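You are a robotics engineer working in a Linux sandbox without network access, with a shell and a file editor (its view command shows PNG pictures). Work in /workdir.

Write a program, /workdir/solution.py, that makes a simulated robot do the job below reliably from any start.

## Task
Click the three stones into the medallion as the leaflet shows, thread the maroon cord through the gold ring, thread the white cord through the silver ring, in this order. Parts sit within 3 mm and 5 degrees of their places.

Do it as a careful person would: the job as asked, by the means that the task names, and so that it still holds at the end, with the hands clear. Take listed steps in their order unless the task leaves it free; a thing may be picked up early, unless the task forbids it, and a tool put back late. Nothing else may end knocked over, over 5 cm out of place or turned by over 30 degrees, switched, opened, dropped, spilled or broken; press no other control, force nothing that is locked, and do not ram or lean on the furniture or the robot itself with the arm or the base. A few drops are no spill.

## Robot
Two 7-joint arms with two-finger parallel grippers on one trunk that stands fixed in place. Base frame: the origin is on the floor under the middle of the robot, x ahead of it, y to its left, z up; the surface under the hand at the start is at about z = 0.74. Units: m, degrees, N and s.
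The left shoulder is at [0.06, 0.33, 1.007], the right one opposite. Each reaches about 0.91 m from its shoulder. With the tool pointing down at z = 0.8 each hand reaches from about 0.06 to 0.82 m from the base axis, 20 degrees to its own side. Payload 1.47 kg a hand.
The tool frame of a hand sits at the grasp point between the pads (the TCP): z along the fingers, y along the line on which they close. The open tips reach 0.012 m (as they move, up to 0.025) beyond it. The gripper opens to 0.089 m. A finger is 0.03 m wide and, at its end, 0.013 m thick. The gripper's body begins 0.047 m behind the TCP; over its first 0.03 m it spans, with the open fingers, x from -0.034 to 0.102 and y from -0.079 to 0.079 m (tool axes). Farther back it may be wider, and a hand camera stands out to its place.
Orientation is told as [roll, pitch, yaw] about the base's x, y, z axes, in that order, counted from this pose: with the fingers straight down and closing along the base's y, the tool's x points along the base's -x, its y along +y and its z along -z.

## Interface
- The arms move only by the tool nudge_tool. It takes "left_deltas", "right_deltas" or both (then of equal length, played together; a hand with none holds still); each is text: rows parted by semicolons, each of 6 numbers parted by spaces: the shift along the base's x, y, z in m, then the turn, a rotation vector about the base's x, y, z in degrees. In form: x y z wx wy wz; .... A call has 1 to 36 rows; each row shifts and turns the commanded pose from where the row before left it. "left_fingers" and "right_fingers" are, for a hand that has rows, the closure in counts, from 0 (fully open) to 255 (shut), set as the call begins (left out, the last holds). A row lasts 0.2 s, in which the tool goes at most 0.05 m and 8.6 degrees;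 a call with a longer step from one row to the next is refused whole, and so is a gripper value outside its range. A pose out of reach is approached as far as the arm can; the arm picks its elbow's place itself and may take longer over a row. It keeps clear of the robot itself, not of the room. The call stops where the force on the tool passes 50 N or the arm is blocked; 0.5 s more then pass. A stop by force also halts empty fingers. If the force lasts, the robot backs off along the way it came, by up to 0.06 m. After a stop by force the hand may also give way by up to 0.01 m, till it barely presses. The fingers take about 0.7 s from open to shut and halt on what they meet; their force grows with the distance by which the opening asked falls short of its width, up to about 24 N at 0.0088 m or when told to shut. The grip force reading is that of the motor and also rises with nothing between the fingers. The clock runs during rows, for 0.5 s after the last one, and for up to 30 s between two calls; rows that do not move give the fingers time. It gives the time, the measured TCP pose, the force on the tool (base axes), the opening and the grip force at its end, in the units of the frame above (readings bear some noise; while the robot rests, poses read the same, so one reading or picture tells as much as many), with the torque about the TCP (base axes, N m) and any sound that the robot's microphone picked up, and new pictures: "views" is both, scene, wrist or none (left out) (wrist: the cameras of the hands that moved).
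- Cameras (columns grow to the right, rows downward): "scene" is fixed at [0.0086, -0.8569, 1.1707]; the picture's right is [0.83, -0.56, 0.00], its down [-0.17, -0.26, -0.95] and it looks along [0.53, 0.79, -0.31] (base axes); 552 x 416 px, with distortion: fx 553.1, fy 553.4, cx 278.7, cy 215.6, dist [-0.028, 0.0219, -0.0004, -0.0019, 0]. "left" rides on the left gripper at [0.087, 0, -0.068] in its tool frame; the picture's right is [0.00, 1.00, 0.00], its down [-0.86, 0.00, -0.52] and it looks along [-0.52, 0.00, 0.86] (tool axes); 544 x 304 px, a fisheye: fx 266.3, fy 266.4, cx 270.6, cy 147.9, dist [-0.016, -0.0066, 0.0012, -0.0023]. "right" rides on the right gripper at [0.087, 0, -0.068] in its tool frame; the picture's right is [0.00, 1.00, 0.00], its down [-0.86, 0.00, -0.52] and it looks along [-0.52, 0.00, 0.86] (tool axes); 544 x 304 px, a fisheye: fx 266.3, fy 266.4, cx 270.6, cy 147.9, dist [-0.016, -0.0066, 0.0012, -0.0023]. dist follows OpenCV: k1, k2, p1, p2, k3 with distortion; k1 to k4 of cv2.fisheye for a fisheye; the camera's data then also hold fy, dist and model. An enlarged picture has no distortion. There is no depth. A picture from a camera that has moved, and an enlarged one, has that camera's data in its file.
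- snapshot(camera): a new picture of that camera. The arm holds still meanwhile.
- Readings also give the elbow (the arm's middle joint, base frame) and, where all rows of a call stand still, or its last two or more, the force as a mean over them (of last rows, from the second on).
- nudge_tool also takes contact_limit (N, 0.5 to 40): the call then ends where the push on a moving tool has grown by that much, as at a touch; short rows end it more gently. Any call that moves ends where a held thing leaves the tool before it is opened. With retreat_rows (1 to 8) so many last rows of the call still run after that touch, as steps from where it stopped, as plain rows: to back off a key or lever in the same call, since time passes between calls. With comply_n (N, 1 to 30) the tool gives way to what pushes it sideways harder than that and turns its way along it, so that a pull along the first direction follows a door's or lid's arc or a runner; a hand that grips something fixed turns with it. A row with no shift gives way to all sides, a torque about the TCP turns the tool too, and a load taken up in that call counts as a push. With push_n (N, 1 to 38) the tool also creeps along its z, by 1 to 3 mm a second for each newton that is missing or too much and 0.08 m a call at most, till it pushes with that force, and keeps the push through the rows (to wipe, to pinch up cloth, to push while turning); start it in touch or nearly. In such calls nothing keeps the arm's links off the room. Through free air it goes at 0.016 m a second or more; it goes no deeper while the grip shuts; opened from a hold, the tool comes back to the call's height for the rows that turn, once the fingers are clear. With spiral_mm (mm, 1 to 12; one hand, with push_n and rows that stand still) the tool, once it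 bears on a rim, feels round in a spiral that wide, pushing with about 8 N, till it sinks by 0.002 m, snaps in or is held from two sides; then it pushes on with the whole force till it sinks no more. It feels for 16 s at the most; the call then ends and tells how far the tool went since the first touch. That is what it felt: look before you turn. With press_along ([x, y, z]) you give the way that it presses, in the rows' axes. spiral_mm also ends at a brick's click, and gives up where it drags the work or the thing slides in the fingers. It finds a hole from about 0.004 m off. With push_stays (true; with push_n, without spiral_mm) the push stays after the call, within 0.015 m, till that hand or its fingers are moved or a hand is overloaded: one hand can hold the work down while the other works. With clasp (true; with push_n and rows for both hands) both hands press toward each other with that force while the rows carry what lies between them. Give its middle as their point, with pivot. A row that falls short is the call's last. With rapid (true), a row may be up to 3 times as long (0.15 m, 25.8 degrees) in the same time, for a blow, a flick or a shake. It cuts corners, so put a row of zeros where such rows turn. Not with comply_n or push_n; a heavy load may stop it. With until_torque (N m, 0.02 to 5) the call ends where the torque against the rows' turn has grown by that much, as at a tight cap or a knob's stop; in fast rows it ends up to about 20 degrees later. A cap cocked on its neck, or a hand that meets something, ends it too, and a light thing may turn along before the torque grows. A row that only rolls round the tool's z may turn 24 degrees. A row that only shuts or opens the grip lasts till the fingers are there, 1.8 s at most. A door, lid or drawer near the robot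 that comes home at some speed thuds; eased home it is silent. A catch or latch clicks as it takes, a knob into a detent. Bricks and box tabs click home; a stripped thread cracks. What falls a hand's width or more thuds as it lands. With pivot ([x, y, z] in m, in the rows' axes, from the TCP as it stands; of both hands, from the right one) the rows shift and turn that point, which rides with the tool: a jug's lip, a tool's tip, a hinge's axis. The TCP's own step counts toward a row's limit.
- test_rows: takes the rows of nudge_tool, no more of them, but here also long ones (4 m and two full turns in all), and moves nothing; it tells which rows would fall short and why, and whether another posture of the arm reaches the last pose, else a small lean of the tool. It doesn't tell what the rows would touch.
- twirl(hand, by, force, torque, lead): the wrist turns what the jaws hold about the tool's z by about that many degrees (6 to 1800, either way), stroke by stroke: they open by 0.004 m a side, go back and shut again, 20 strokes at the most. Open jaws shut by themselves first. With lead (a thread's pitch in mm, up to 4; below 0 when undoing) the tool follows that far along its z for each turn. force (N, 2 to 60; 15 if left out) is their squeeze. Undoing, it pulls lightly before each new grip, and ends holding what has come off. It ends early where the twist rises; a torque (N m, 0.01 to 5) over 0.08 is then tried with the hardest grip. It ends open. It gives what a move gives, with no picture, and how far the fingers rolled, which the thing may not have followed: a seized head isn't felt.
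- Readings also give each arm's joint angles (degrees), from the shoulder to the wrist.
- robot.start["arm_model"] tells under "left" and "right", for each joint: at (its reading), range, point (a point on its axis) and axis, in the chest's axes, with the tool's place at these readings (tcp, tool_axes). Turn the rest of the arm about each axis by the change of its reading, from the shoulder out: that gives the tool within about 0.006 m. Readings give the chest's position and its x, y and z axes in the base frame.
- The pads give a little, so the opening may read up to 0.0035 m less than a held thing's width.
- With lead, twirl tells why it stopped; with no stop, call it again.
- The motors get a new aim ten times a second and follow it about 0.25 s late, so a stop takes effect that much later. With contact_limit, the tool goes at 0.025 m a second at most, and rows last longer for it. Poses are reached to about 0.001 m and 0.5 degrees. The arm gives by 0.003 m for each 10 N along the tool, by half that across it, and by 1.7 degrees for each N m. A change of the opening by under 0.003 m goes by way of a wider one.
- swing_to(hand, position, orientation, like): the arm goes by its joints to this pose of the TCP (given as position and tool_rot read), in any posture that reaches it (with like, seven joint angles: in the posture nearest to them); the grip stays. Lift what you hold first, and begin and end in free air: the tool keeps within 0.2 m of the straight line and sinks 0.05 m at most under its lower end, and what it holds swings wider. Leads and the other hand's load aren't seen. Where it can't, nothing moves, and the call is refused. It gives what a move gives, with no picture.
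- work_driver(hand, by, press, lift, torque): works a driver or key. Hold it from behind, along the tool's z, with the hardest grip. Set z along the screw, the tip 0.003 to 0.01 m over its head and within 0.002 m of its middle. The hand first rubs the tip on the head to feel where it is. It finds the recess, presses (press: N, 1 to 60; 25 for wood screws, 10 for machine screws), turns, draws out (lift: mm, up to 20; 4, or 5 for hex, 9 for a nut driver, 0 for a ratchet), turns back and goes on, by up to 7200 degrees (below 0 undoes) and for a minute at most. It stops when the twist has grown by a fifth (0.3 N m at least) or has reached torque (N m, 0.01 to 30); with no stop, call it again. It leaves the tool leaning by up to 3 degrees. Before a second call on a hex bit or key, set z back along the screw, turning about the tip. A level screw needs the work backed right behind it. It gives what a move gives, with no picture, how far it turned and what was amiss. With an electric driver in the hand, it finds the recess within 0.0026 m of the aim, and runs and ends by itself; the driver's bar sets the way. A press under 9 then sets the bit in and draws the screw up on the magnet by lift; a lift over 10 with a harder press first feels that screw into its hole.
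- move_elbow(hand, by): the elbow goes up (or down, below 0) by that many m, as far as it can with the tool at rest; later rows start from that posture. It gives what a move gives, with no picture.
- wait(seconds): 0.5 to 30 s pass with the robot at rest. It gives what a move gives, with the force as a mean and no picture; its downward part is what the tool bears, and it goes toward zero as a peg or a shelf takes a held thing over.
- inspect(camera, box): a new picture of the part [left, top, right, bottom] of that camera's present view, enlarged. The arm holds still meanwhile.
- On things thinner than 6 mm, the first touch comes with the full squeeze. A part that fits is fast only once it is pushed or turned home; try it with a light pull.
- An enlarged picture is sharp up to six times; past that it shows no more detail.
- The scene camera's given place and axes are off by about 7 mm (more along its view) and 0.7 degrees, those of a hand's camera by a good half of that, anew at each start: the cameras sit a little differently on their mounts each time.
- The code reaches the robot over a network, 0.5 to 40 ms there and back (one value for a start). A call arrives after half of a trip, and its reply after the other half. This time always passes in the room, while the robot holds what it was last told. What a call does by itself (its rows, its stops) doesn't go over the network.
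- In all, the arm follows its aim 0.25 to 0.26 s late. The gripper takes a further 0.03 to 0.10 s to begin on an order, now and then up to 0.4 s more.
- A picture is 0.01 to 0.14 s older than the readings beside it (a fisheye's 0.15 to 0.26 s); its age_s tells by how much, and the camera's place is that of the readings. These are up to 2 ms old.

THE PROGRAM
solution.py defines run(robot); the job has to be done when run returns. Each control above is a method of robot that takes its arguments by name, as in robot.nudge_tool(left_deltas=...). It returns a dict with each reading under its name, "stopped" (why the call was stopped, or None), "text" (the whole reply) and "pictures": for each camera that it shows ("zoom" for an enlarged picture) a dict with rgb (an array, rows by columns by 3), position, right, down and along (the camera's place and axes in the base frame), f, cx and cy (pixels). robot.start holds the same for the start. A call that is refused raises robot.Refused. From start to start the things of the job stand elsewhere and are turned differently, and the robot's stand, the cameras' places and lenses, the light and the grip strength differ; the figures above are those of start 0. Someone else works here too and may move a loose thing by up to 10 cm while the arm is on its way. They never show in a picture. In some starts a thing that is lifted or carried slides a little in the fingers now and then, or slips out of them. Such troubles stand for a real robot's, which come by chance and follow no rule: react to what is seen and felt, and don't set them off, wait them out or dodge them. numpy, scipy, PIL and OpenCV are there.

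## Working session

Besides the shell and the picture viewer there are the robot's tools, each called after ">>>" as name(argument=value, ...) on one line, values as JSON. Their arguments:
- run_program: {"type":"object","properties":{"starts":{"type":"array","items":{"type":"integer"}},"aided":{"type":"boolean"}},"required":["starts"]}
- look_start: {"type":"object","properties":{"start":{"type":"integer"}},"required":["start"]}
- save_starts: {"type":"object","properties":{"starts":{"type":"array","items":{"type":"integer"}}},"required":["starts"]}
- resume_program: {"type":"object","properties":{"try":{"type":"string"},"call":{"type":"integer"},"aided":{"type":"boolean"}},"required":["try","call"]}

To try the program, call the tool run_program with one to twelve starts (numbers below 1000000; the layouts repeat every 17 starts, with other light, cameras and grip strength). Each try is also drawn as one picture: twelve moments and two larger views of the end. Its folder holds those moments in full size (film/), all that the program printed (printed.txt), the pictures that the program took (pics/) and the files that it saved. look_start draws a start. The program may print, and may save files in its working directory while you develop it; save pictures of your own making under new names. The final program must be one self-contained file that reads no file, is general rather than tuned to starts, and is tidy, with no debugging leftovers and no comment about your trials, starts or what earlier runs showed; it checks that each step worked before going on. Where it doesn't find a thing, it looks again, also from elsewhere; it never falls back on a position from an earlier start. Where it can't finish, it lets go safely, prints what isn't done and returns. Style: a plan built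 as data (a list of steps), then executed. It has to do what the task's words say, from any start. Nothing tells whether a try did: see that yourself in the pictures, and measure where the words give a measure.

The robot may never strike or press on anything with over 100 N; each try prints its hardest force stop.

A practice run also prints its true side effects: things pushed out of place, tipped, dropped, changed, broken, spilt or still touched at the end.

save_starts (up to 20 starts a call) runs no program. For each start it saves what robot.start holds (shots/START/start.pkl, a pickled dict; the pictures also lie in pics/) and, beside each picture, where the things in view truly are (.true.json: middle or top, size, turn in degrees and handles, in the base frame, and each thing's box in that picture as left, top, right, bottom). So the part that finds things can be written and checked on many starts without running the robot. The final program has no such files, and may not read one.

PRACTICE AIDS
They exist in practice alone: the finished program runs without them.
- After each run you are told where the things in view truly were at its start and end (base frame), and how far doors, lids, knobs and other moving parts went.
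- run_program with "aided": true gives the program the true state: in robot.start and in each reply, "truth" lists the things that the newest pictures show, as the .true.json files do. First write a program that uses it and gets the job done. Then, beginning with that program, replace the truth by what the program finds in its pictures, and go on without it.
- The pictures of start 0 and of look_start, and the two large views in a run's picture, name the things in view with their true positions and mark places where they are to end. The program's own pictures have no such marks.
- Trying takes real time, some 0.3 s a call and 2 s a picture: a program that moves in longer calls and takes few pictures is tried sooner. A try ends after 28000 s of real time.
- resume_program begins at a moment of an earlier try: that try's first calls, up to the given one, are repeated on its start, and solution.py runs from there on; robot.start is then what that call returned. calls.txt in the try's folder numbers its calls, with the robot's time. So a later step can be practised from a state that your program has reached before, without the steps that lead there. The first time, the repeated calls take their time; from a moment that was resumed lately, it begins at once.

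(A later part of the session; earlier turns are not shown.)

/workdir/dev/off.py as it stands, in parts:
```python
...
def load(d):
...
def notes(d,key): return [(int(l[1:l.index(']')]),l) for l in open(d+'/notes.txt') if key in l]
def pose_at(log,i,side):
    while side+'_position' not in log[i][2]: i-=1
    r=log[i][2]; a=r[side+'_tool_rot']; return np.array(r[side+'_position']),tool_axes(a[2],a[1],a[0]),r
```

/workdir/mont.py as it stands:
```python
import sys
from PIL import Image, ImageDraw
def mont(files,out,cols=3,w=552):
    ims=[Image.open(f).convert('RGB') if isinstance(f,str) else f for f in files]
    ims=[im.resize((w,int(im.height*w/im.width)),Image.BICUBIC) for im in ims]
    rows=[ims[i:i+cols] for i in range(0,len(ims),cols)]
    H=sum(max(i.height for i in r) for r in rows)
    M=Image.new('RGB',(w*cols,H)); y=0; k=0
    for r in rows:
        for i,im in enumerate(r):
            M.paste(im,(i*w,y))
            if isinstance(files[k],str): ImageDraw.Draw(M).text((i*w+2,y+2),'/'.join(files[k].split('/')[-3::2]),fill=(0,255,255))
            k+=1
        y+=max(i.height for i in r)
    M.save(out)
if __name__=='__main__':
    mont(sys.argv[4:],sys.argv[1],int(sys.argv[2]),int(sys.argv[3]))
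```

```bash
cd /workdir/dev && cat > e20.py <<'EOF'
from off import *
import sys
for s in (34,35,36,37,38,39,41,42,43,44,45,46):
    d='../runs/015_start%d'%s
    log,H,V,T=load(d)
    print('==',s)
    held=notes(d,'] held')
    for i,l in held:
        name=l.split()[2]
        side=log[i][1]['camera']
        pos,ax,r=pose_at(log,i,side)
        tr=[t for t in log[i][2].get('truth',[]) if name in t['name']]
        med=[t for j in (i,i-1) for t in log[j][2].get('truth',[]) if 'medal' in t['name'] and 'stand' not in t['name']]
        g=[ll for j,ll in notes(d,'] grasp') if j<i][-1]
        t=[ll for j,ll in notes(d,'] touch') if j>i][0]
        if tr:
            k='middle' if 'middle' in tr[0] else 'top'
            loc=(np.array(tr[0][k])-pos)@ax*1e3
            print(i,name,side,k,loc,'size',np.array(tr[0]['size'])*1e3,'| grasp',g[g.index('[',3):g.index(']',6)+1],'| meas',l[l.index('[',3):l.index(']',6)+1],'snap' in t, t[t.index('[',3):t.index(']',6)+1])
EOF
python e20.py; python - <<'EOF'
import pickle
log=pickle.load(open('/workdir/runs/015_start36/log.pkl','rb'))
for i in (39,40,41,42):
    print(i,log[i][0],{k:(v if len(str(v))<80 else '...') for k,v in log[i][1].items()}); print(log[i][2]['text'][:900]); print(log[i][2].get('truth'))
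EOF
```

```text
== 34
39 inspect {'camera': 'left', 'box': [147, 62, 389, 304]}
1.79 times; it has an f, cx and cy of its own
[{'name': 'green stone', 'centre': [0.397, 0.004, 0.836], 'size': [0.02, 0.02, 0.011], 'yaw': 171.0, 'tilt': 7, 'foot_top_z': [0.829, 0.842]}, {'name': 'red stone', 'centre': [0.332, -0.073, 0.757], 'size': [0.013, 0.013, 0.011], 'yaw': 28.0, 'tilt': 0, 'foot_top_z': [0.752, 0.763]}, {'name': 'blue stone', 'centre': [0.248, 0.139, 0.757], 'size': [0.013, 0.013, 0.011], 'yaw': 166.0, 'tilt': 0, 'foot_top_z': [0.752, 0.763]}, {'name': 'maroon cord', 'centre': [0.394, 0.244, 0.753], 'corners': [[0.385, 0.345, 0.753], [0.379, 0.12, 0.753], [0.41, 0.145, 0.753], [0.404, 0.345, 0.753]], 'top_z': 0.753}, {'name': 'gold ring', 'top': [0.395, 0.044, 0.821], 'size': [0.02, 0.02], 'yaw': 0.0}, {'name': 'white cord', 'centre': [0.394, -0.232, 0.753], 'corners': [[0.379, -0.109, 0.753], [0.385, -0.333, 0.753], [0.404, -0.333, 0.753], [0.41, -0.134, 0.753]], 'top_z': 0.753}, {'name': 'silver ring', 'top': [0.395, -0.034, 0.821], 'size': [0.02, 0.02], 'yaw': -180.0}, {'name': 'gold medallion', 'centre': [0.395, 0.005, 0.821], 'size': [0.105, 0.056, 0.018], 'yaw': -90.0, 'tilt': 0, 'foot_top_z': [0.812, 0.829]}, {'name': 'yellow work board', 'centre': [0.385, 0.005, 0.778], 'size': [0.82, 0.36, 0.077], 'yaw': -90.0, 'tilt': 0, 'foot_top_z': [0.74, 0.817]}, {'name': 'yellow rope brass end', 'centre': [0.598, -0.007, 0.748], 'size': [0.015, 0.015, 0.04], 'yaw': -1.0, 'tilt': 90, 'foot_top_z': [0.74, 0.755]}, {'name': 'blue rope brass end', 'centre': [0.598, 0.062, 0.748], 'size': [0.015, 0.015, 0.04], 'yaw': 178.0, 'tilt': 90, 'foot_top_z': [0.74, 0.755]}, {'name': 'red rope', 'centre': [0.628, 0.005, 0.746], 'corners': [[0.628, 0.19, 0.748], [0.628, -0.18, 0.748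], [0.628, -0.18, 0.748], [0.628, 0.19, 0.748]], 'top_z': 0.748}, {'name': 'yellow rope', 'centre': [0.598, -0.165, 0.747], 'corners': [[0.598, -0.025, 0.748], [0.598, -0.305, 0.748], [0.598, -0.305, 0.748], [0.598, -0.025, 0.748]], 'top_z': 0.748}, {'name': 'blue rope', 'centre': [0.598, 0.175, 0.747], 'corners': [[0.598, 0.27, 0.748], [0.598, 0.08, 0.748], [0.598, 0.08, 0.748], [0.598, 0.27, 0.748]], 'top_z': 0.748}, {'name': 'red rope brass end', 'centre': [0.628, -0.198, 0.748], 'size': [0.015, 0.015, 0.04], 'yaw': 178.0, 'tilt': 90, 'foot_top_z': [0.74, 0.755]}, {'name': 'red rope brass end', 'centre': [0.628, 0.208, 0.748], 'size': [0.015, 0.015, 0.04], 'yaw': -1.0, 'tilt': 90, 'foot_top_z': [0.74, 0.755]}]
40 inspect {'camera': 'left', 'box': [224, 151, 316, 243]}
5.57 times; it has an f, cx and cy of its own
[{'name': 'green stone', 'centre': [0.397, 0.004, 0.836], 'size': [0.02, 0.02, 0.011], 'yaw': 171.0, 'tilt': 7, 'foot_top_z': [0.829, 0.843]}, {'name': 'red stone', 'centre': [0.332, -0.073, 0.757], 'size': [0.013, 0.013, 0.011], 'yaw': 28.0, 'tilt': 0, 'foot_top_z': [0.752, 0.763]}, {'name': 'blue stone', 'centre': [0.248, 0.139, 0.757], 'size': [0.013, 0.013, 0.011], 'yaw': 166.0, 'tilt': 0, 'foot_top_z': [0.752, 0.763]}, {'name': 'maroon cord', 'centre': [0.394, 0.244, 0.753], 'corners': [[0.385, 0.345, 0.753], [0.379, 0.12, 0.753], [0.41, 0.145, 0.753], [0.404, 0.345, 0.753]], 'top_z': 0.753}, {'name': 'gold ring', 'top': [0.395, 0.044, 0.821], 'size': [0.02, 0.02], 'yaw': 0.0}, {'name': 'white cord', 'centre': [0.394, -0.232, 0.753], 'corners': [[0.379, -0.109, 0.753], [0.385, -0.333, 0.753], [0.404, -0.333, 0.753], [0.41, -0.134, 0.753]], 'top_z': 0.753}, {'name': 'silver ring', 'top': [0.395, -0.034, 0.821], 'size': [0.02, 0.02], 'yaw': -180.0}, {'name':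 'gold medallion', 'centre': [0.395, 0.005, 0.821], 'size': [0.105, 0.056, 0.018], 'yaw': -90.0, 'tilt': 0, 'foot_top_z': [0.812, 0.829]}, {'name': 'yellow work board', 'centre': [0.385, 0.005, 0.778], 'size': [0.82, 0.36, 0.077], 'yaw': -90.0, 'tilt': 0, 'foot_top_z': [0.74, 0.817]}, {'name': 'yellow rope brass end', 'centre': [0.598, -0.007, 0.748], 'size': [0.015, 0.015, 0.04], 'yaw': -1.0, 'tilt': 90, 'foot_top_z': [0.74, 0.755]}, {'name': 'blue rope brass end', 'centre': [0.598, 0.062, 0.748], 'size': [0.015, 0.015, 0.04], 'yaw': 178.0, 'tilt': 90, 'foot_top_z': [0.74, 0.755]}, {'name': 'red rope', 'centre': [0.628, 0.005, 0.746], 'corners': [[0.628, 0.19, 0.748], [0.628, -0.18, 0.748], [0.628, -0.18, 0.748], [0.628, 0.19, 0.748]], 'top_z': 0.748}, {'name': 'yellow rope', 'centre': [0.598, -0.165, 0.747], 'corners': [[0.598, -0.025, 0.748], [0.598, -0.305, 0.748], [0.598, -0.305, 0.748], [0.598, -0.025, 0.748]], 'top_z': 0.748}, {'name': 'blue rope', 'centre': [0.598, 0.175, 0.747], 'corners': [[0.598, 0.27, 0.748], [0.598, 0.08, 0.748], [0.598, 0.08, 0.748], [0.598, 0.27, 0.748]], 'top_z': 0.748}, {'name': 'red rope brass end', 'centre': [0.628, -0.198, 0.748], 'size': [0.015, 0.015, 0.04], 'yaw': 178.0, 'tilt': 90, 'foot_top_z': [0.74, 0.755]}, {'name': 'red rope brass end', 'centre': [0.628, 0.208, 0.748], 'size': [0.015, 0.015, 0.04], 'yaw': -1.0, 'tilt': 90, 'foot_top_z': [0.74, 0.755]}]
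41 nudge_tool {'left_deltas': '...', 'contact_limit': 3}
time_s: 67.2
left_position: [0.395, 0.0051, 0.8425]
left_tool_rot: [0.1, 0.0, 179.6]
left_wrist_force: [-0.9, -0.1, 1.5]
left_torque: [0.0, -0.01, 0.03]
left_width: 0.0203
left_gripper_force: 27.3
left_joint angles: [67.3, 10.4, -23.5, 127.5, 6.1, 43.1, 39.2]
left_elbow: [0.1173, 0.2467, 1.2876]
right_position: [0.3334, -0.4695, 1.0694]
right_tool_rot: [0.1, 0.1, -89.9]
right_wrist_force: [-1.2, 0.3, 0.3]
right_torque: [-0.04, -0.01, 0.03]
right_width: 0.0887
right_gripper_force: 0.0
right_joint angles: [68.5, -75.8, -42.9, 124.5, -47.4, 116.4, -60.4]
right_elbow: [-0.0064, -0.6006, 1.1163]
left joints allow a turn about the tool's z of: [220.0, -140.0]
chest position: [-0.0003, 0.0002, 1.0071]
chest axes: [[1.0, 0.0, 0.0], [0.0, 1.0, 0.0], [0.0, 0.0, 1.0]]
stopped in row 17 (left hand): the force on the tool changed by as much as was asked; the commanded pose now lies on the row's line,
[{'name': 'green stone', 'centre': [0.396, 0.005, 0.821], 'size': [0.02, 0.02, 0.011], 'yaw': 171.0, 'tilt': 7, 'foot_top_z': [0.815, 0.828]}, {'name': 'red stone', 'centre': [0.332, -0.073, 0.757], 'size': [0.013, 0.013, 0.011], 'yaw': 28.0, 'tilt': 0, 'foot_top_z': [0.752, 0.763]}, {'name': 'blue stone', 'centre': [0.248, 0.139, 0.757], 'size': [0.013, 0.013, 0.011], 'yaw': 166.0, 'tilt': 0, 'foot_top_z': [0.752, 0.763]}, {'name': 'maroon cord', 'centre': [0.394, 0.244, 0.753], 'corners': [[0.385, 0.345, 0.753], [0.379, 0.12, 0.753], [0.41, 0.145, 0.753], [0.404, 0.345, 0.753]], 'top_z': 0.753}, {'name': 'gold ring', 'top': [0.396, 0.044, 0.821], 'size': [0.02, 0.02], 'yaw': 0.0}, {'name': 'white cord', 'centre': [0.394, -0.232, 0.753], 'corners': [[0.379, -0.109, 0.753], [0.385, -0.333, 0.753], [0.404, -0.333, 0.753], [0.41, -0.134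, 0.753]], 'top_z': 0.753}, {'name': 'silver ring', 'top': [0.396, -0.034, 0.821], 'size': [0.02, 0.02], 'yaw': -180.0}, {'name': 'gold medallion', 'centre': [0.396, 0.005, 0.821], 'size': [0.105, 0.056, 0.018], 'yaw': -90.0, 'tilt': 0, 'foot_top_z': [0.812, 0.829]}, {'name': 'yellow work board', 'centre': [0.385, 0.005, 0.778], 'size': [0.82, 0.36, 0.077], 'yaw': -90.0, 'tilt': 0, 'foot_top_z': [0.74, 0.817]}, {'name': 'yellow rope brass end', 'centre': [0.598, -0.007, 0.748], 'size': [0.015, 0.015, 0.04], 'yaw': -1.0, 'tilt': 90, 'foot_top_z': [0.74, 0.755]}, {'name': 'blue rope brass end', 'centre': [0.598, 0.062, 0.748], 'size': [0.015, 0.015, 0.04], 'yaw': 178.0, 'tilt': 90, 'foot_top_z': [0.74, 0.755]}, {'name': 'red rope', 'centre': [0.628, 0.005, 0.746], 'corners': [[0.628, 0.19, 0.748], [0.628, -0.18, 0.748], [0.628, -0.18, 0.748], [0.628, 0.19, 0.748]], 'top_z': 0.748}, {'name': 'blue rope', 'centre': [0.598, 0.175, 0.747], 'corners': [[0.598, 0.27, 0.748], [0.598, 0.08, 0.748], [0.598, 0.08, 0.748], [0.598, 0.27, 0.748]], 'top_z': 0.748}, {'name': 'yellow rope', 'centre': [0.598, -0.165, 0.747], 'corners': [[0.598, -0.025, 0.748], [0.598, -0.305, 0.748], [0.598, -0.305, 0.748], [0.598, -0.025, 0.748]], 'top_z': 0.748}, {'name': 'red rope brass end', 'centre': [0.628, 0.208, 0.748], 'size': [0.015, 0.015, 0.04], 'yaw': -1.0, 'tilt': 90, 'foot_top_z': [0.74, 0.755]}, {'name': 'red rope brass end', 'centre': [0.628, -0.198, 0.748], 'size': [0.015, 0.015, 0.04], 'yaw': 178.0, 'tilt': 90, 'foot_top_z': [0.74, 0.755]}]
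42 nudge_tool {'left_deltas': '...', 'push_n': 10, 'spiral_mm': 4}
time_s: 75.6
left_position: [0.3917, 0.0056, 0.842]
left_tool_rot: [0.7, 1.9, 179.9]
left_wrist_force: [0.6, -0.3, 0.4]
left_mean force: [-1.18, 0.17, 8.09]
left_torque: [0.0, -0.05, -0.03]
left_width: 0.0196
left_gripper_force: 27.9
left_joint angles: [67.4, 8.9, -22.9, 129.9, 4.0, 40.1, 41.7]
left_elbow: [0.1158, 0.2511, 1.2868]
right_position: [0.3334, -0.4695, 1.0694]
right_tool_rot: [0.1, 0.1, -89.9]
right_wrist_force: [0.5, 0.7, 0.1]
right_mean force: [0.02, -0.08, 0.11]
right_torque: [0.0, -0.01, 0.0]
right_width: 0.0887
right_gripper_force: 0.0
right_joint angles: [68.5, -75.7, -42.9, 124.5, -47.4, 116.3, -60.4]
right_elbow: [-0.0064, -0.6006, 1.1163]
left joints allow a turn about the tool's z of: [220.0, -170.0]
the left tool went since the first touch: [-0.0036, 0.0007, 0.0]
chest position: [-0.0003, 0.0002, 1.0071]
chest axes: [[1.0, 0.0, 0.0], [0.0, 1.0, 0.0], [0.0, 0.0, 1.0
[{'name': 'green stone', 'centre': [0.394, 0.005, 0.821], 'size': [0.02, 0.02, 0.011], 'yaw': 168.0, 'tilt': 2, 'foot_top_z': [0.815, 0.827]}, {'name': 'red stone', 'centre': [0.332, -0.073, 0.757], 'size': [0.013, 0.013, 0.011], 'yaw': 28.0, 'tilt': 0, 'foot_top_z': [0.752, 0.763]}, {'name': 'blue stone', 'centre': [0.248, 0.139, 0.757], 'size': [0.013, 0.013, 0.011], 'yaw': 166.0, 'tilt': 0, 'foot_top_z': [0.752, 0.763]}, {'name': 'maroon cord', 'centre': [0.394, 0.244, 0.753], 'corners': [[0.385, 0.345, 0.753], [0.379, 0.12, 0.753], [0.41, 0.145, 0.753], [0.404, 0.345, 0.753]], 'top_z': 0.753}, {'name': 'gold ring', 'top': [0.393, 0.044, 0.821], 'size': [0.02, 0.02], 'yaw': 1.0}, {'name': 'white cord', 'centre': [0.394, -0.232, 0.753], 'corners': [[0.379, -0.109, 0.753], [0.385, -0.333, 0.753], [0.404, -0.333, 0.753],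 [0.41, -0.134, 0.753]], 'top_z': 0.753}, {'name': 'silver ring', 'top': [0.395, -0.033, 0.821], 'size': [0.02, 0.02], 'yaw': -179.0}, {'name': 'gold medallion', 'centre': [0.394, 0.005, 0.821], 'size': [0.105, 0.056, 0.018], 'yaw': -89.0, 'tilt': 0, 'foot_top_z': [0.812, 0.829]}, {'name': 'yellow work board', 'centre': [0.385, 0.005, 0.778], 'size': [0.82, 0.36, 0.077], 'yaw': -90.0, 'tilt': 0, 'foot_top_z': [0.74, 0.817]}, {'name': 'yellow rope brass end', 'centre': [0.598, -0.007, 0.748], 'size': [0.015, 0.015, 0.04], 'yaw': -1.0, 'tilt': 90, 'foot_top_z': [0.74, 0.755]}, {'name': 'blue rope brass end', 'centre': [0.598, 0.062, 0.748], 'size': [0.015, 0.015, 0.04], 'yaw': 178.0, 'tilt': 90, 'foot_top_z': [0.74, 0.755]}, {'name': 'red rope', 'centre': [0.628, 0.005, 0.746], 'corners': [[0.628, 0.19, 0.748], [0.628, -0.18, 0.748], [0.628, -0.18, 0.748], [0.628, 0.19, 0.748]], 'top_z': 0.748}, {'name': 'blue rope', 'centre': [0.598, 0.175, 0.747], 'corners': [[0.598, 0.27, 0.748], [0.598, 0.08, 0.748], [0.598, 0.08, 0.748], [0.598, 0.27, 0.748]], 'top_z': 0.748}, {'name': 'yellow rope', 'centre': [0.598, -0.165, 0.747], 'corners': [[0.598, -0.025, 0.748], [0.598, -0.305, 0.748], [0.598, -0.305, 0.748], [0.598, -0.025, 0.748]], 'top_z': 0.748}, {'name': 'red rope brass end', 'centre': [0.628, 0.208, 0.748], 'size': [0.015, 0.015, 0.04], 'yaw': -1.0, 'tilt': 90, 'foot_top_z': [0.74, 0.755]}, {'name': 'red rope brass end', 'centre': [0.628, -0.198, 0.748], 'size': [0.015, 0.015, 0.04], 'yaw': 178.0, 'tilt': 90, 'foot_top_z': [0.74, 0.755]}]Traceback (most recent call last):
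  File "/workdir/dev/e20.py", line 18, in <module>
    loc=(np.array(tr[0][k])-pos)@ax*1e3
                  ~~~~~^^^
KeyError: 'top'
```

```bash
cd /workdir/dev && cat > e20.py <<'EOF'
from off import *
import sys
np.set_printoptions(precision=1)
def br(l): 
    k=l.index('[',3); return np.array([float(x) for x in l[k+1:l.index(']',k)].split()])
for d in sys.argv[1:]:
    log,H,V,T=load(d)
    print('==',d[-10:])
    held=notes(d,'] held')
    seen=set()
    for i,l in held:
        name=l.split()[2]
        side=log[i][1]['camera']
        pos,ax,r=pose_at(log,i,side)
        tr=[t for t in log[i][2].get('truth',[]) if name+' stone' in t['name']]
        gi,g=[(j,ll) for j,ll in notes(d,'] grasp') if j<i][-1]
        if gi in seen: continue
        seen.add(gi)
        ti,t=[(j,ll) for j,ll in notes(d,'] touch') if j>i][0]
        tg=[t_ for t_ in log[gi][2].get('truth',[]) if name+' stone' in t_['name']]
        t2=[t_ for t_ in log[ti][2].get('truth',[]) if name+' stone' in t_['name']]
        m2=[t_ for t_ in log[ti][2].get('truth',[]) if 'medallion' in t_['name']]
        if tr:
            loc=(np.array(tr[0]['centre'])-pos)@ax*1e3
            print(i,name[:3],side[0],'true',loc,'tilt g',tg[0]['tilt'] if tg else '-',tg[0]['foot_top_z'] if tg else '','h',tr[0]['tilt'],'| grasp',br(g),'meas',br(l),'SNAP' if 'snap' in t else 'no  ', br(t), 'st-med',(np.array(t2[0]['centre'])-m2[0]['centre'])*1e3 if t2 and m2 else '', t2[0]['tilt'] if t2 else '', 'w',r[side+'_width'])
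EOF
python e20.py ../runs/014* ../runs/015*
```

```text
== 14_start34
40 gre l true [-1.8 -0.5 23.6] tilt g 1 [0.752, 0.763] h 0 | grasp [-0.4 -0.  28.5] meas [-0.3  0.8] SNAP [0.3 0.5 1.3] st-med [0. 0. 0.] 0 w 0.0191
== 14_start35
== 14_start36
40 gre l true [ 0.7  0.4 22. ] tilt g 8 [0.752, 0.765] h 8 | grasp [ 1.8  0.  28.8] meas [-1.3  0.2] no   [ 0.7 -0.6 -0.1] st-med [0. 0. 1.] 8 w 0.0204
== 14_start37
44 gre l true [-1.8 -0.3 22.5] tilt g 0 [0.752, 0.763] h 0 | grasp [-0.  -0.  28.3] meas [-2.   1.2] SNAP [ 0.4  0.1 -0.3] st-med [ 0.  0. -1.] 0 w 0.0197
== 14_start38
48 gre r true [ 1.2  0.2 23.2] tilt g 2 [0.752, 0.763] h 1 | grasp [ 1.7  0.  28.3] meas [-1.8 -0.7] SNAP [ 0.3 -0.3  0.2] st-med [0. 0. 0.] 1 w 0.0191
== 14_start39
43 gre l true [ 0.   0.1 24.1] tilt g 0 [0.752, 0.763] h 0 | grasp [ 0.5  0.  29.5] meas [-2.   0.3] SNAP [ 0.5 -0.1 -0.3] st-med [ 0.  0. -1.] 0 w 0.0192
== 14_start40
41 gre l true [ 0.2 -0.2 22.3] tilt g 8 [0.752, 0.766] h 8 | grasp [ 0.5  0.  29. ] meas [-1.6 -1.1] no   [ 0.1 -0.4 -0.5] st-med [0. 0. 1.] 8 w 0.0201
60 red l true [-8.9 -0.  24.3] tilt g 0 [0.752, 0.763] h 0 | grasp [-7.3  0.  29.3] meas [-2.7  0.5] no   [0.5 0.2 1.9] st-med [-17.   0.   1.] 0 w 0.0129
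== 14_start41
== 15_start34
40 gre l true [-0.2  0.1 23.4] tilt g 0 [0.752, 0.763] h 0 | grasp [-0.8  0.  28.3] meas [0.5 0.6 0. ] SNAP [-0.1  0.5  0.1] st-med [ 0.  0. -1.] 0 w 0.0196
77 red r true [-8.4  0.5 22.5] tilt g 2 [0.753, 0.764] h 2 | grasp [-7.7 -0.  28.2] meas [-1.4  0.1  0. ] SNAP [-0.1 -0.3 -0.6] st-med [-20.  -1.   0.] 1 w 0.013
109 blu r true [-7.2  0.6 22. ] tilt g 1 [0.753, 0.764] h 1 | grasp [-7.3 -0.  27.7] meas [-1.  -1.5  0. ] SNAP [-0.4  0.3 -0.4] st-med [20.  1.  0.] 1 w 0.0128
== 15_start35
41 gre l true [ 0.9  0.2 22.9] tilt g 1 [0.752, 0.763] h 1 | grasp [ 1.1  0.  27.9] meas [ 0.1 -0.6  0. ] SNAP [-0.7 -0.5  0.5] st-med [0. 0. 0.] 1 w 0.0192
58 red l true [-5.9 -0.3 22.5] tilt g 0 [0.753, 0.763] h 0 | grasp [-6.5 -0.  28.3] meas [-0.7  0.   0. ] no   [-0.1 -0.5  0.4] st-med [-21.   0.   1.] 0 w 0.0126
76 blu l true [-7.8 -0.4 21.7] tilt g 1 [0.753, 0.764] h 1 | grasp [-7.7  0.  28.6] meas [-1.6 -0.9  0. ] no   [-0.3  1.5 -0.6] st-med [20.  1.  0.] 1 w 0.0128
== 15_start36
40 gre l true [ 1.9  0.2 21.1] tilt g 7 [0.752, 0.765] h 7 | grasp [ 1.3  0.  27.9] meas [-0.7  0.5  0. ] no   [-0.1 -0.2 -0.3] st-med [0. 0. 0.] 7 w 0.0203
== 15_start37
40 gre l true [-0.2 -0.4 22.6] tilt g 0 [0.752, 0.763] h 0 | grasp [ 0.1 -0.  27.8] meas [-1.1  0.8  0. ] SNAP [-0.3 -0.3 -0.1] st-med [ 0.  0. -1.] 0 w 0.0198
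58 red l true [-7.3  0.4 22.3] tilt g 3 [0.752, 0.764] h 3 | grasp [-7.1 -0.  28.6] meas [-2.2 -0.9  0. ] SNAP [ 0.9  0.4 -0.5] st-med [-20.   0.  -1.] 2 w 0.013
77 blu r true [-5.5 -0.2 21.3] tilt g 3 [0.752, 0.764] h 3 | grasp [-7.6  0.  28. ] meas [ 0.5 -0.8  0. ] SNAP [-0.1 -1.  -0.6] st-med [20.  0.  0.] 3 w 0.0132
== 15_start38
40 gre l true [-1.5  0.5 22.6] tilt g 0 [0.752, 0.763] h 0 | grasp [-0.4 -0.  27.9] meas [0.1 0.  0. ] SNAP [ 0.   0.  -0.3] st-med [ 0.  0. -1.] 0 w 0.02
58 red r true [-7.7 -0.1 21.1] tilt g 2 [0.753, 0.764] h 2 | grasp [-6.8  0.  27.5] meas [-5.   1.6  0. ] no   [-0.2  0.4  1.4] st-med [-26.  -1.   1.] 2 w 0.0127
82 blu l true [-8.3  0.2 22. ] tilt g 3 [0.752, 0.764] h 3 | grasp [-7.  -0.  27.9] meas [-1.6  0.   0. ] SNAP [-0.6 -0.1 -0.5] st-med [20.  1.  0.] 2 w 0.0131
== 15_start39
40 gre l true [-0.1  0.5 22.1] tilt g 0 [0.752, 0.763] h 0 | grasp [-0.1  0.  27.9] meas [-1.4  0.5  0. ] SNAP [-0.3 -0.5 -0.3] st-med [0. 0. 0.] 0 w 0.0196
58 red l true [-6.5 -0.1 20.7] tilt g 4 [0.753, 0.765] h 1 | grasp [-6.5 -0.  27.4] meas [-1.8  0.   0. ] no   [ 1.1 -0.8 -0.2] st-med [-20.  -2.   0.] 1 w 0.0124
== 15_start41
41 gre r true [-0.3  0.3 22.4] tilt g 0 [0.752, 0.763] h 0 | grasp [-0.5 -0.  28. ] meas [-0.7 -1.8  0. ] SNAP [ 0.1  0.4 -0. ] st-med [ 0.  0. -1.] 0 w 0.0195
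58 red r true [-7.4  0.3 21.2] tilt g 0 [0.753, 0.763] h 0 | grasp [-6.8  0.  27.9] meas [-3.   0.1  0. ] no   [-0.2  0.3 -0.5] st-med [-20.   0.   0.] 0 w 0.0124
76 blu r true [-6.9 -0.5 21.1] tilt g 0 [0.753, 0.763] h 0 | grasp [-6.5 -0.  27.6] meas [-2.2 -1.6  0. ] no   [0.5 0.1 1. ] st-med [21.  4.  1.] 0 w 0.013
== 15_start42
41 gre r true [-1.5 -0.4 23.4] tilt g 2 [0.752, 0.763] h 2 | grasp [-0.2 -0.  28.4] meas [-0.2 -0.1  0. ] SNAP [-0.6  0.2  0.5] st-med [0. 0. 0.] 1 w 0.0195
61 red l true [-6.9  0.2 22.2] tilt g 2 [0.752, 0.764] h 2 | grasp [-7.8  0.  27.7] meas [ 0.7 -0.9  0. ] SNAP [ 0.4  0.2 -0.6] st-med [-20.   1.  -1.] 2 w 0.0132
80 blu l true [-7.5  0.3 23.2] tilt g 2 [0.752, 0.763] h 2 | grasp [-7.4 -0.  29.1] meas [-1.1 -0.3  0. ] SNAP [-0.6 -0.7 -0.4] st-med [20. -2. -1.] 2 w 0.0124
== 15_start43
41 gre r true [ 0.9  0.4 22.4] tilt g 0 [0.752, 0.763] h 0 | grasp [ 0.7 -0.  28.2] meas [ 0.1 -0.6  0. ] SNAP [-0.8  0.3 -0.1] st-med [ 0.  0. -1.] 0 w 0.0194
72 red r true [-5.7 -0.2 20.6] tilt g 1 [0.753, 0.764] h 1 | grasp [-6.4 -0.  28. ] meas [-1.9  0.1  0. ] no   [-0.   0.3  0.2] st-med [-20.   0.   0.] 1 w 0.0127
100 blu l true [-6.3  0.4 21.7] tilt g 1 [0.753, 0.763] h 1 | grasp [-7.2 -0.  28. ] meas [-2.4  0.3  0. ] no   [ 0.1 -0.1 -0.3] st-med [19.  4.  0.] 1 w 0.0122
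== 15_start44
41 gre l true [-0.7 -0.  23.5] tilt g 0 [0.752, 0.763] h 0 | grasp [-0.2 -0.  28.5] meas [-0.7  0.   0. ] SNAP [ 0.   0.5 -0.4] st-med [ 0.  0. -1.] 0 w 0.0192
72 red r true [-8.1  0.1 23. ] tilt g 0 [0.753, 0.763] h 0 | grasp [-7.9 -0.  28.1] meas [-0.4  0.5  0. ] SNAP [-0.1  0.3 -0.7] st-med [-20.   0.  -1.] 0 w 0.0126
89 blu r true [-6.4 -0.4 23.9] tilt g 1 [0.753, 0.764] h 0 | grasp [-7.   0.  27.9] meas [0.7 0.5 0. ] SNAP [-0.   0.2  1.4] st-med [20.  0. -1.] 0 w 0.0124
== 15_start45
55 gre l true [ 0.   0.1 23.1] tilt g 1 [0.752, 0.763] h 1 | grasp [-0.4  0.  28.1] meas [1.1 0.1 0. ] SNAP [-0.1  0.2  0.3] st-med [0. 0. 0.] 1 w 0.0191
73 red r true [-6.4 -0.3 21.1] tilt g 4 [0.753, 0.764] h 4 | grasp [-5.4 -0.  27.6] meas [-1.1  0.1  0. ] no   [ 0.9  0.7 -0.5] st-med [-20.   1.   0.] 1 w 0.0133
== 15_start46
41 gre l true [ 1.5  0.3 24.1] tilt g 0 [0.752, 0.763] h 0 | grasp [ 0.1  0.  28.7] meas [ 0.2 -0.3  0. ] SNAP [-0.2  0.5  0.2] st-med [ 0.  0. -1.] 0 w 0.0195
59 red r true [-6.6  0.  21.6] tilt g 0 [0.753, 0.763] h 0 | grasp [-5.7  0.  27.7] meas [-6.5  1.2  0. ] no   [-1.3  0.1  1.3] st-med [-26.  -2.   1.] 0 w 0.0127
77 blu r true [-6.8 -0.1 21.3] tilt g 4 [0.753, 0.764] h 4 | grasp [-6.5  0.  27.8] meas [-1.1  0.6  0. ] no   [ 0.2  0.1 -0.8] st-med [20.  0.  0.] 2 w 0.0125
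```

```bash
cd /workdir/dev && cat > e21.py <<'EOF'
from off import *
import sys
np.set_printoptions(precision=1)
for d in sys.argv[1:]:
    log,H,V,T=load(d)
    for gi,g in notes(d,'] grasp'):
        side=g.split()[2]
        w=log[gi][2][side+'_width']
        if w<0.005: continue
        p0=np.array(log[gi-1][2][side+'_position']); p1=np.array(log[gi][2][side+'_position'])
        def st(i): 
            c=[t for t in log[i][2].get('truth',[]) if ' stone' in t['name']]
            c=min(c,key=lambda t:np.linalg.norm(np.array(t['centre'])-p1)); return c
        a,b=st(gi-1),st(gi)
        pos,ax,r=pose_at(log,gi-1,side)
        print(d[-2:],a['name'][:3],side[0],'z0 %.1f dz %.1f'%(p0[2]*1e3-752-24.7,(p1[2]-p0[2])*1e3),'loc before',((np.array(a['centre'])-pos)@ax*1e3),'after',b['foot_top_z'],b['tilt'],'w',w,'F',log[gi][2][side+'_wrist_force'],log[gi][2][side+'_gripper_force'],log[gi-1][2][side+'_tool_rot'][:2])
EOF
python e21.py ../runs/014_start{36,40} ../runs/015_start{36,37,39,41,43,44,46}
```

```text
36 gre l z0 3.9 dz 0.2 loc before [ 1.1  1.  23.6] after [0.752, 0.765] 8 w 0.0204 F [-0.2, 0.3, 0.1] 28.3 [-0.1, 0.1]
40 gre l z0 4.4 dz -0.1 loc before [ 0.3  1.8 24.1] after [0.752, 0.766] 8 w 0.0201 F [-0.7, 0.0, -0.3] 23.1 [0.0, 0.0]
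40 red l z0 4.6 dz 0.0 loc before [-9.1 -0.1 24.3] after [0.752, 0.763] 0 w 0.0129 F [0.7, -0.4, 0.1] 22.8 [-0.1, 0.1]
40 blu r z0 3.8 dz 0.0 loc before [-5.4 -0.9 23.5] after [0.753, 0.763] 1 w 0.0127 F [0.1, 0.5, -0.2] 23.6 [0.1, 0.0]
36 gre l z0 3.1 dz 0.0 loc before [ 1.2  1.6 22.8] after [0.752, 0.765] 7 w 0.0203 F [0.1, 0.0, 0.0] 28.1 [-0.1, 0.1]
37 gre l z0 3.0 dz 0.0 loc before [-0.4 -0.1 22.7] after [0.752, 0.763] 0 w 0.0198 F [0.6, 0.1, 0.3] 28.1 [0.0, 0.0]
37 red l z0 3.8 dz 0.0 loc before [-7.  -0.1 23.5] after [0.752, 0.764] 3 w 0.013 F [0.2, -0.6, -0.8] 27.7 [0.2, 0.2]
37 blu r z0 3.2 dz 0.0 loc before [-6.1 -0.2 22.9] after [0.752, 0.764] 3 w 0.0132 F [0.1, -0.3, -0.6] 28.0 [-0.2, 0.0]
39 gre l z0 3.3 dz 0.0 loc before [ 0.2 -0.8 23. ] after [0.752, 0.763] 0 w 0.0196 F [-0.9, -0.1, 0.6] 28.0 [0.0, -0.2]
39 red l z0 2.8 dz 0.0 loc before [-6.5 -1.1 22.5] after [0.753, 0.765] 4 w 0.0126 F [-0.3, -0.3, 0.9] 27.8 [0.0, 0.1]
41 gre r z0 3.0 dz 0.0 loc before [-0.9  0.3 22.7] after [0.752, 0.763] 0 w 0.0195 F [0.2, -1.2, 0.4] 27.3 [0.0, -0.2]
41 red r z0 2.9 dz 0.0 loc before [-7.7  0.6 22.6] after [0.753, 0.763] 0 w 0.0124 F [-0.5, 0.1, -0.1] 27.6 [-0.2, 0.1]
41 blu r z0 2.5 dz 0.1 loc before [-6.8  0.7 22.2] after [0.753, 0.763] 0 w 0.013 F [-1.1, -0.2, 0.9] 28.3 [-0.1, 0.0]
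43 gre r z0 2.8 dz 0.0 loc before [ 0.8  0.5 22.5] after [0.752, 0.763] 0 w 0.0199 F [-1.4, -1.0, -0.1] 22.8 [0.1, 0.2]
43 red l z0 2.9 dz 0.0 loc before [-6.6 -1.2 22.6] after [0.753, 0.764] 3 w 0.0131 F [0.4, 0.2, 0.3] 22.9 [0.0, 0.0]
43 red r z0 2.6 dz 0.0 loc before [-5.8 -1.4 22.3] after [0.753, 0.764] 1 w 0.0134 F [0.2, 0.2, -0.2] 23.0 [0.2, -0.2]
43 blu l z0 2.8 dz 0.0 loc before [-6.6 -0.9 22.5] after [0.753, 0.763] 1 w 0.0122 F [0.1, -0.2, -0.6] 22.3 [0.3, 0.0]
44 gre l z0 4.2 dz 0.0 loc before [-1.   0.1 23.9] after [0.752, 0.763] 0 w 0.0199 F [0.9, 0.0, 0.9] 27.8 [-0.1, -0.1]
44 red r z0 4.1 dz 0.0 loc before [-6.4  0.4 23.8] after [0.752, 0.763] 0 w 0.013 F [-0.8, 0.2, -0.1] 28.1 [-0.2, -0.1]
44 red r z0 3.8 dz 0.0 loc before [-8.2 -0.1 23.5] after [0.753, 0.763] 0 w 0.0126 F [0.2, 0.4, 0.2] 27.6 [-0.1, 0.2]
44 blu r z0 3.6 dz 0.0 loc before [-6.2  1.3 23.3] after [0.753, 0.764] 1 w 0.0124 F [0.8, -0.6, 0.2] 27.6 [0.1, -0.2]
46 gre l z0 2.8 dz 1.3 loc before [ 1.   0.1 22.5] after [0.752, 0.763] 0 w 0.02 F [-0.2, -0.3, 0.6] 28.3 [-0.2, -0.1]
46 red r z0 3.1 dz 0.0 loc before [-6.2 -0.3 22.8] after [0.753, 0.763] 0 w 0.0127 F [0.5, -0.4, -0.8] 28.1 [-0.2, 0.0]
46 blu r z0 3.3 dz -0.1 loc before [-6.9  0.7 23. ] after [0.753, 0.764] 4 w 0.0125 F [-0.5, 0.3, -0.6] 27.8 [0.1, 0.1]
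```

```bash
cd /workdir/dev && cat > e22.py <<'EOF'
from off import *
import sys
np.set_printoptions(precision=3)
for d in sys.argv[1:]:
    log,H,V,T=load(d)
    last={}
    for i,(n,k,r) in enumerate(log):
        if r.get('stopped') and 'left the tool' in r['stopped']:
            side='left' if 'left_deltas' in k else 'right'
            print(d[-2:],i,r['stopped'][:70],'t',r['time_s'],'prev t',[log[j][2].get('time_s') for j in (i-2,i-1)],'rows',k[side+'_deltas'].count(';')+1,'from',pose_at(log,i-1,side)[0],'to',r[side+'_position'])
        for t in r.get('truth',[]):
            if ' stone' in t['name'] or 'cord' in t['name']:
                c=np.array(t['centre'])
                if t['name'] in last and c[2]<0.762 and np.linalg.norm(c-last[t['name']][0])>0.004:
                    print(d[-2:],'  moved',i,last[t['name']][1],t['name'],last[t['name']][0],c,t.get('tilt'),n,'t',r.get('time_s'))
                last[t['name']]=(c,i)
EOF
python e22.py ../runs/014* ../runs/015*
```

```text
38   moved 32 31 green stone [ 0.278 -0.168  0.757] [ 0.326 -0.11   0.757] 0 nudge_tool t 54.9
34   moved 49 48 red stone [ 0.271 -0.188  0.757] [ 0.307 -0.133  0.757] 0 nudge_tool t 78.9
34   moved 51 50 red stone [ 0.307 -0.133  0.757] [ 0.321 -0.113  0.757] 0 nudge_tool t 82.2
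34 63 stopped in row 10 (right hand): the held thing left the tool; the comm t 100.9 prev t [97.0, 98.5] rows 14 from [ 0.318 -0.106  0.876] to [0.3538, -0.1327, 0.8753]
34   moved 63 62 red stone [ 0.322 -0.113  0.854] [ 0.341 -0.125  0.757] 0 nudge_tool t 100.9
34 94 stopped in row 14 (left hand): the held thing left the tool; the comma t 157.8 prev t [153.1, 154.6] rows 14 from [0.309 0.056 0.876] to [0.4222, -0.1451, 0.8612]
34   moved 94 93 blue stone [0.304 0.063 0.854] [ 0.377 -0.071  0.757] 0 nudge_tool t 157.8
43 57 stopped in row 17 (left hand): the held thing left the tool; the comma t 98.6 prev t [93.2, 94.7] rows 25 from [ 0.294 -0.113  0.876] to [0.3799, -0.1003, 0.8751]
43   moved 57 56 red stone [ 0.29  -0.108  0.855] [ 0.358 -0.099  0.757] 0 nudge_tool t 98.6
44 57 stopped in row 21 (right hand): the held thing left the tool; the comm t 95.7 prev t [89.6, 91.1] rows 24 from [0.261 0.077 0.876] to [0.3594, -0.0324, 0.8768]
44   moved 57 56 red stone [0.257 0.072 0.853] [ 0.341 -0.01   0.757] 0 nudge_tool t 95.7
45 39 stopped in row 10 (right hand): the held thing left the tool; the comm t 69.6 prev t [65.6, 67.2] rows 12 from [0.277 0.011 0.876] to [0.3812, 0.0494, 0.8755]
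45   moved 39 38 green stone [0.277 0.011 0.854] [0.318 0.027 0.757] 0 nudge_tool t 69.6
```

```bash
cd /workdir && ls runs/015_start44 runs/015_start44/pics | head -70 | tr '\n' ' '; python mont.py /tmp/a.png 3 520 runs/015_start44/pics/00[3-8]*.png
```

```text
runs/015_start44: calls.txt film film.png log.pkl notes.txt pics printed.txt solution.py  runs/015_start44/pics: 000_left.json 000_left.png 000_right.json 000_right.png 000_scene.json 000_scene.png 004_right.json 004_right.png 006_zoom.json 006_zoom.png 008_zoom.json 008_zoom.png 011_zoom.json 011_zoom.png 013_zoom.json 013_zoom.png 016_zoom.json 016_zoom.png 018_zoom.json 018_zoom.png 022_zoom.json 022_zoom.png 025_zoom.json 025_zoom.png 027_zoom.json 027_zoom.png 030_zoom.json 030_zoom.png 032_zoom.json 032_zoom.png 035_left.json 035_left.png 037_zoom.json 037_zoom.png 041_zoom.json 041_zoom.png 049_zoom.json 049_zoom.png 050_zoom.json 050_zoom.png 057_left.json 057_left.png 061_zoom.json 061_zoom.png 064_zoom.json 064_zoom.png 074_right.json 074_right.png 077_zoom.json 077_zoom.png 080_zoom.json 080_zoom.png 088_zoom.json 088_zoom.png 089_zoom.json 089_zoom.png 096_right.json 096_right.png 098_zoom.json 
```

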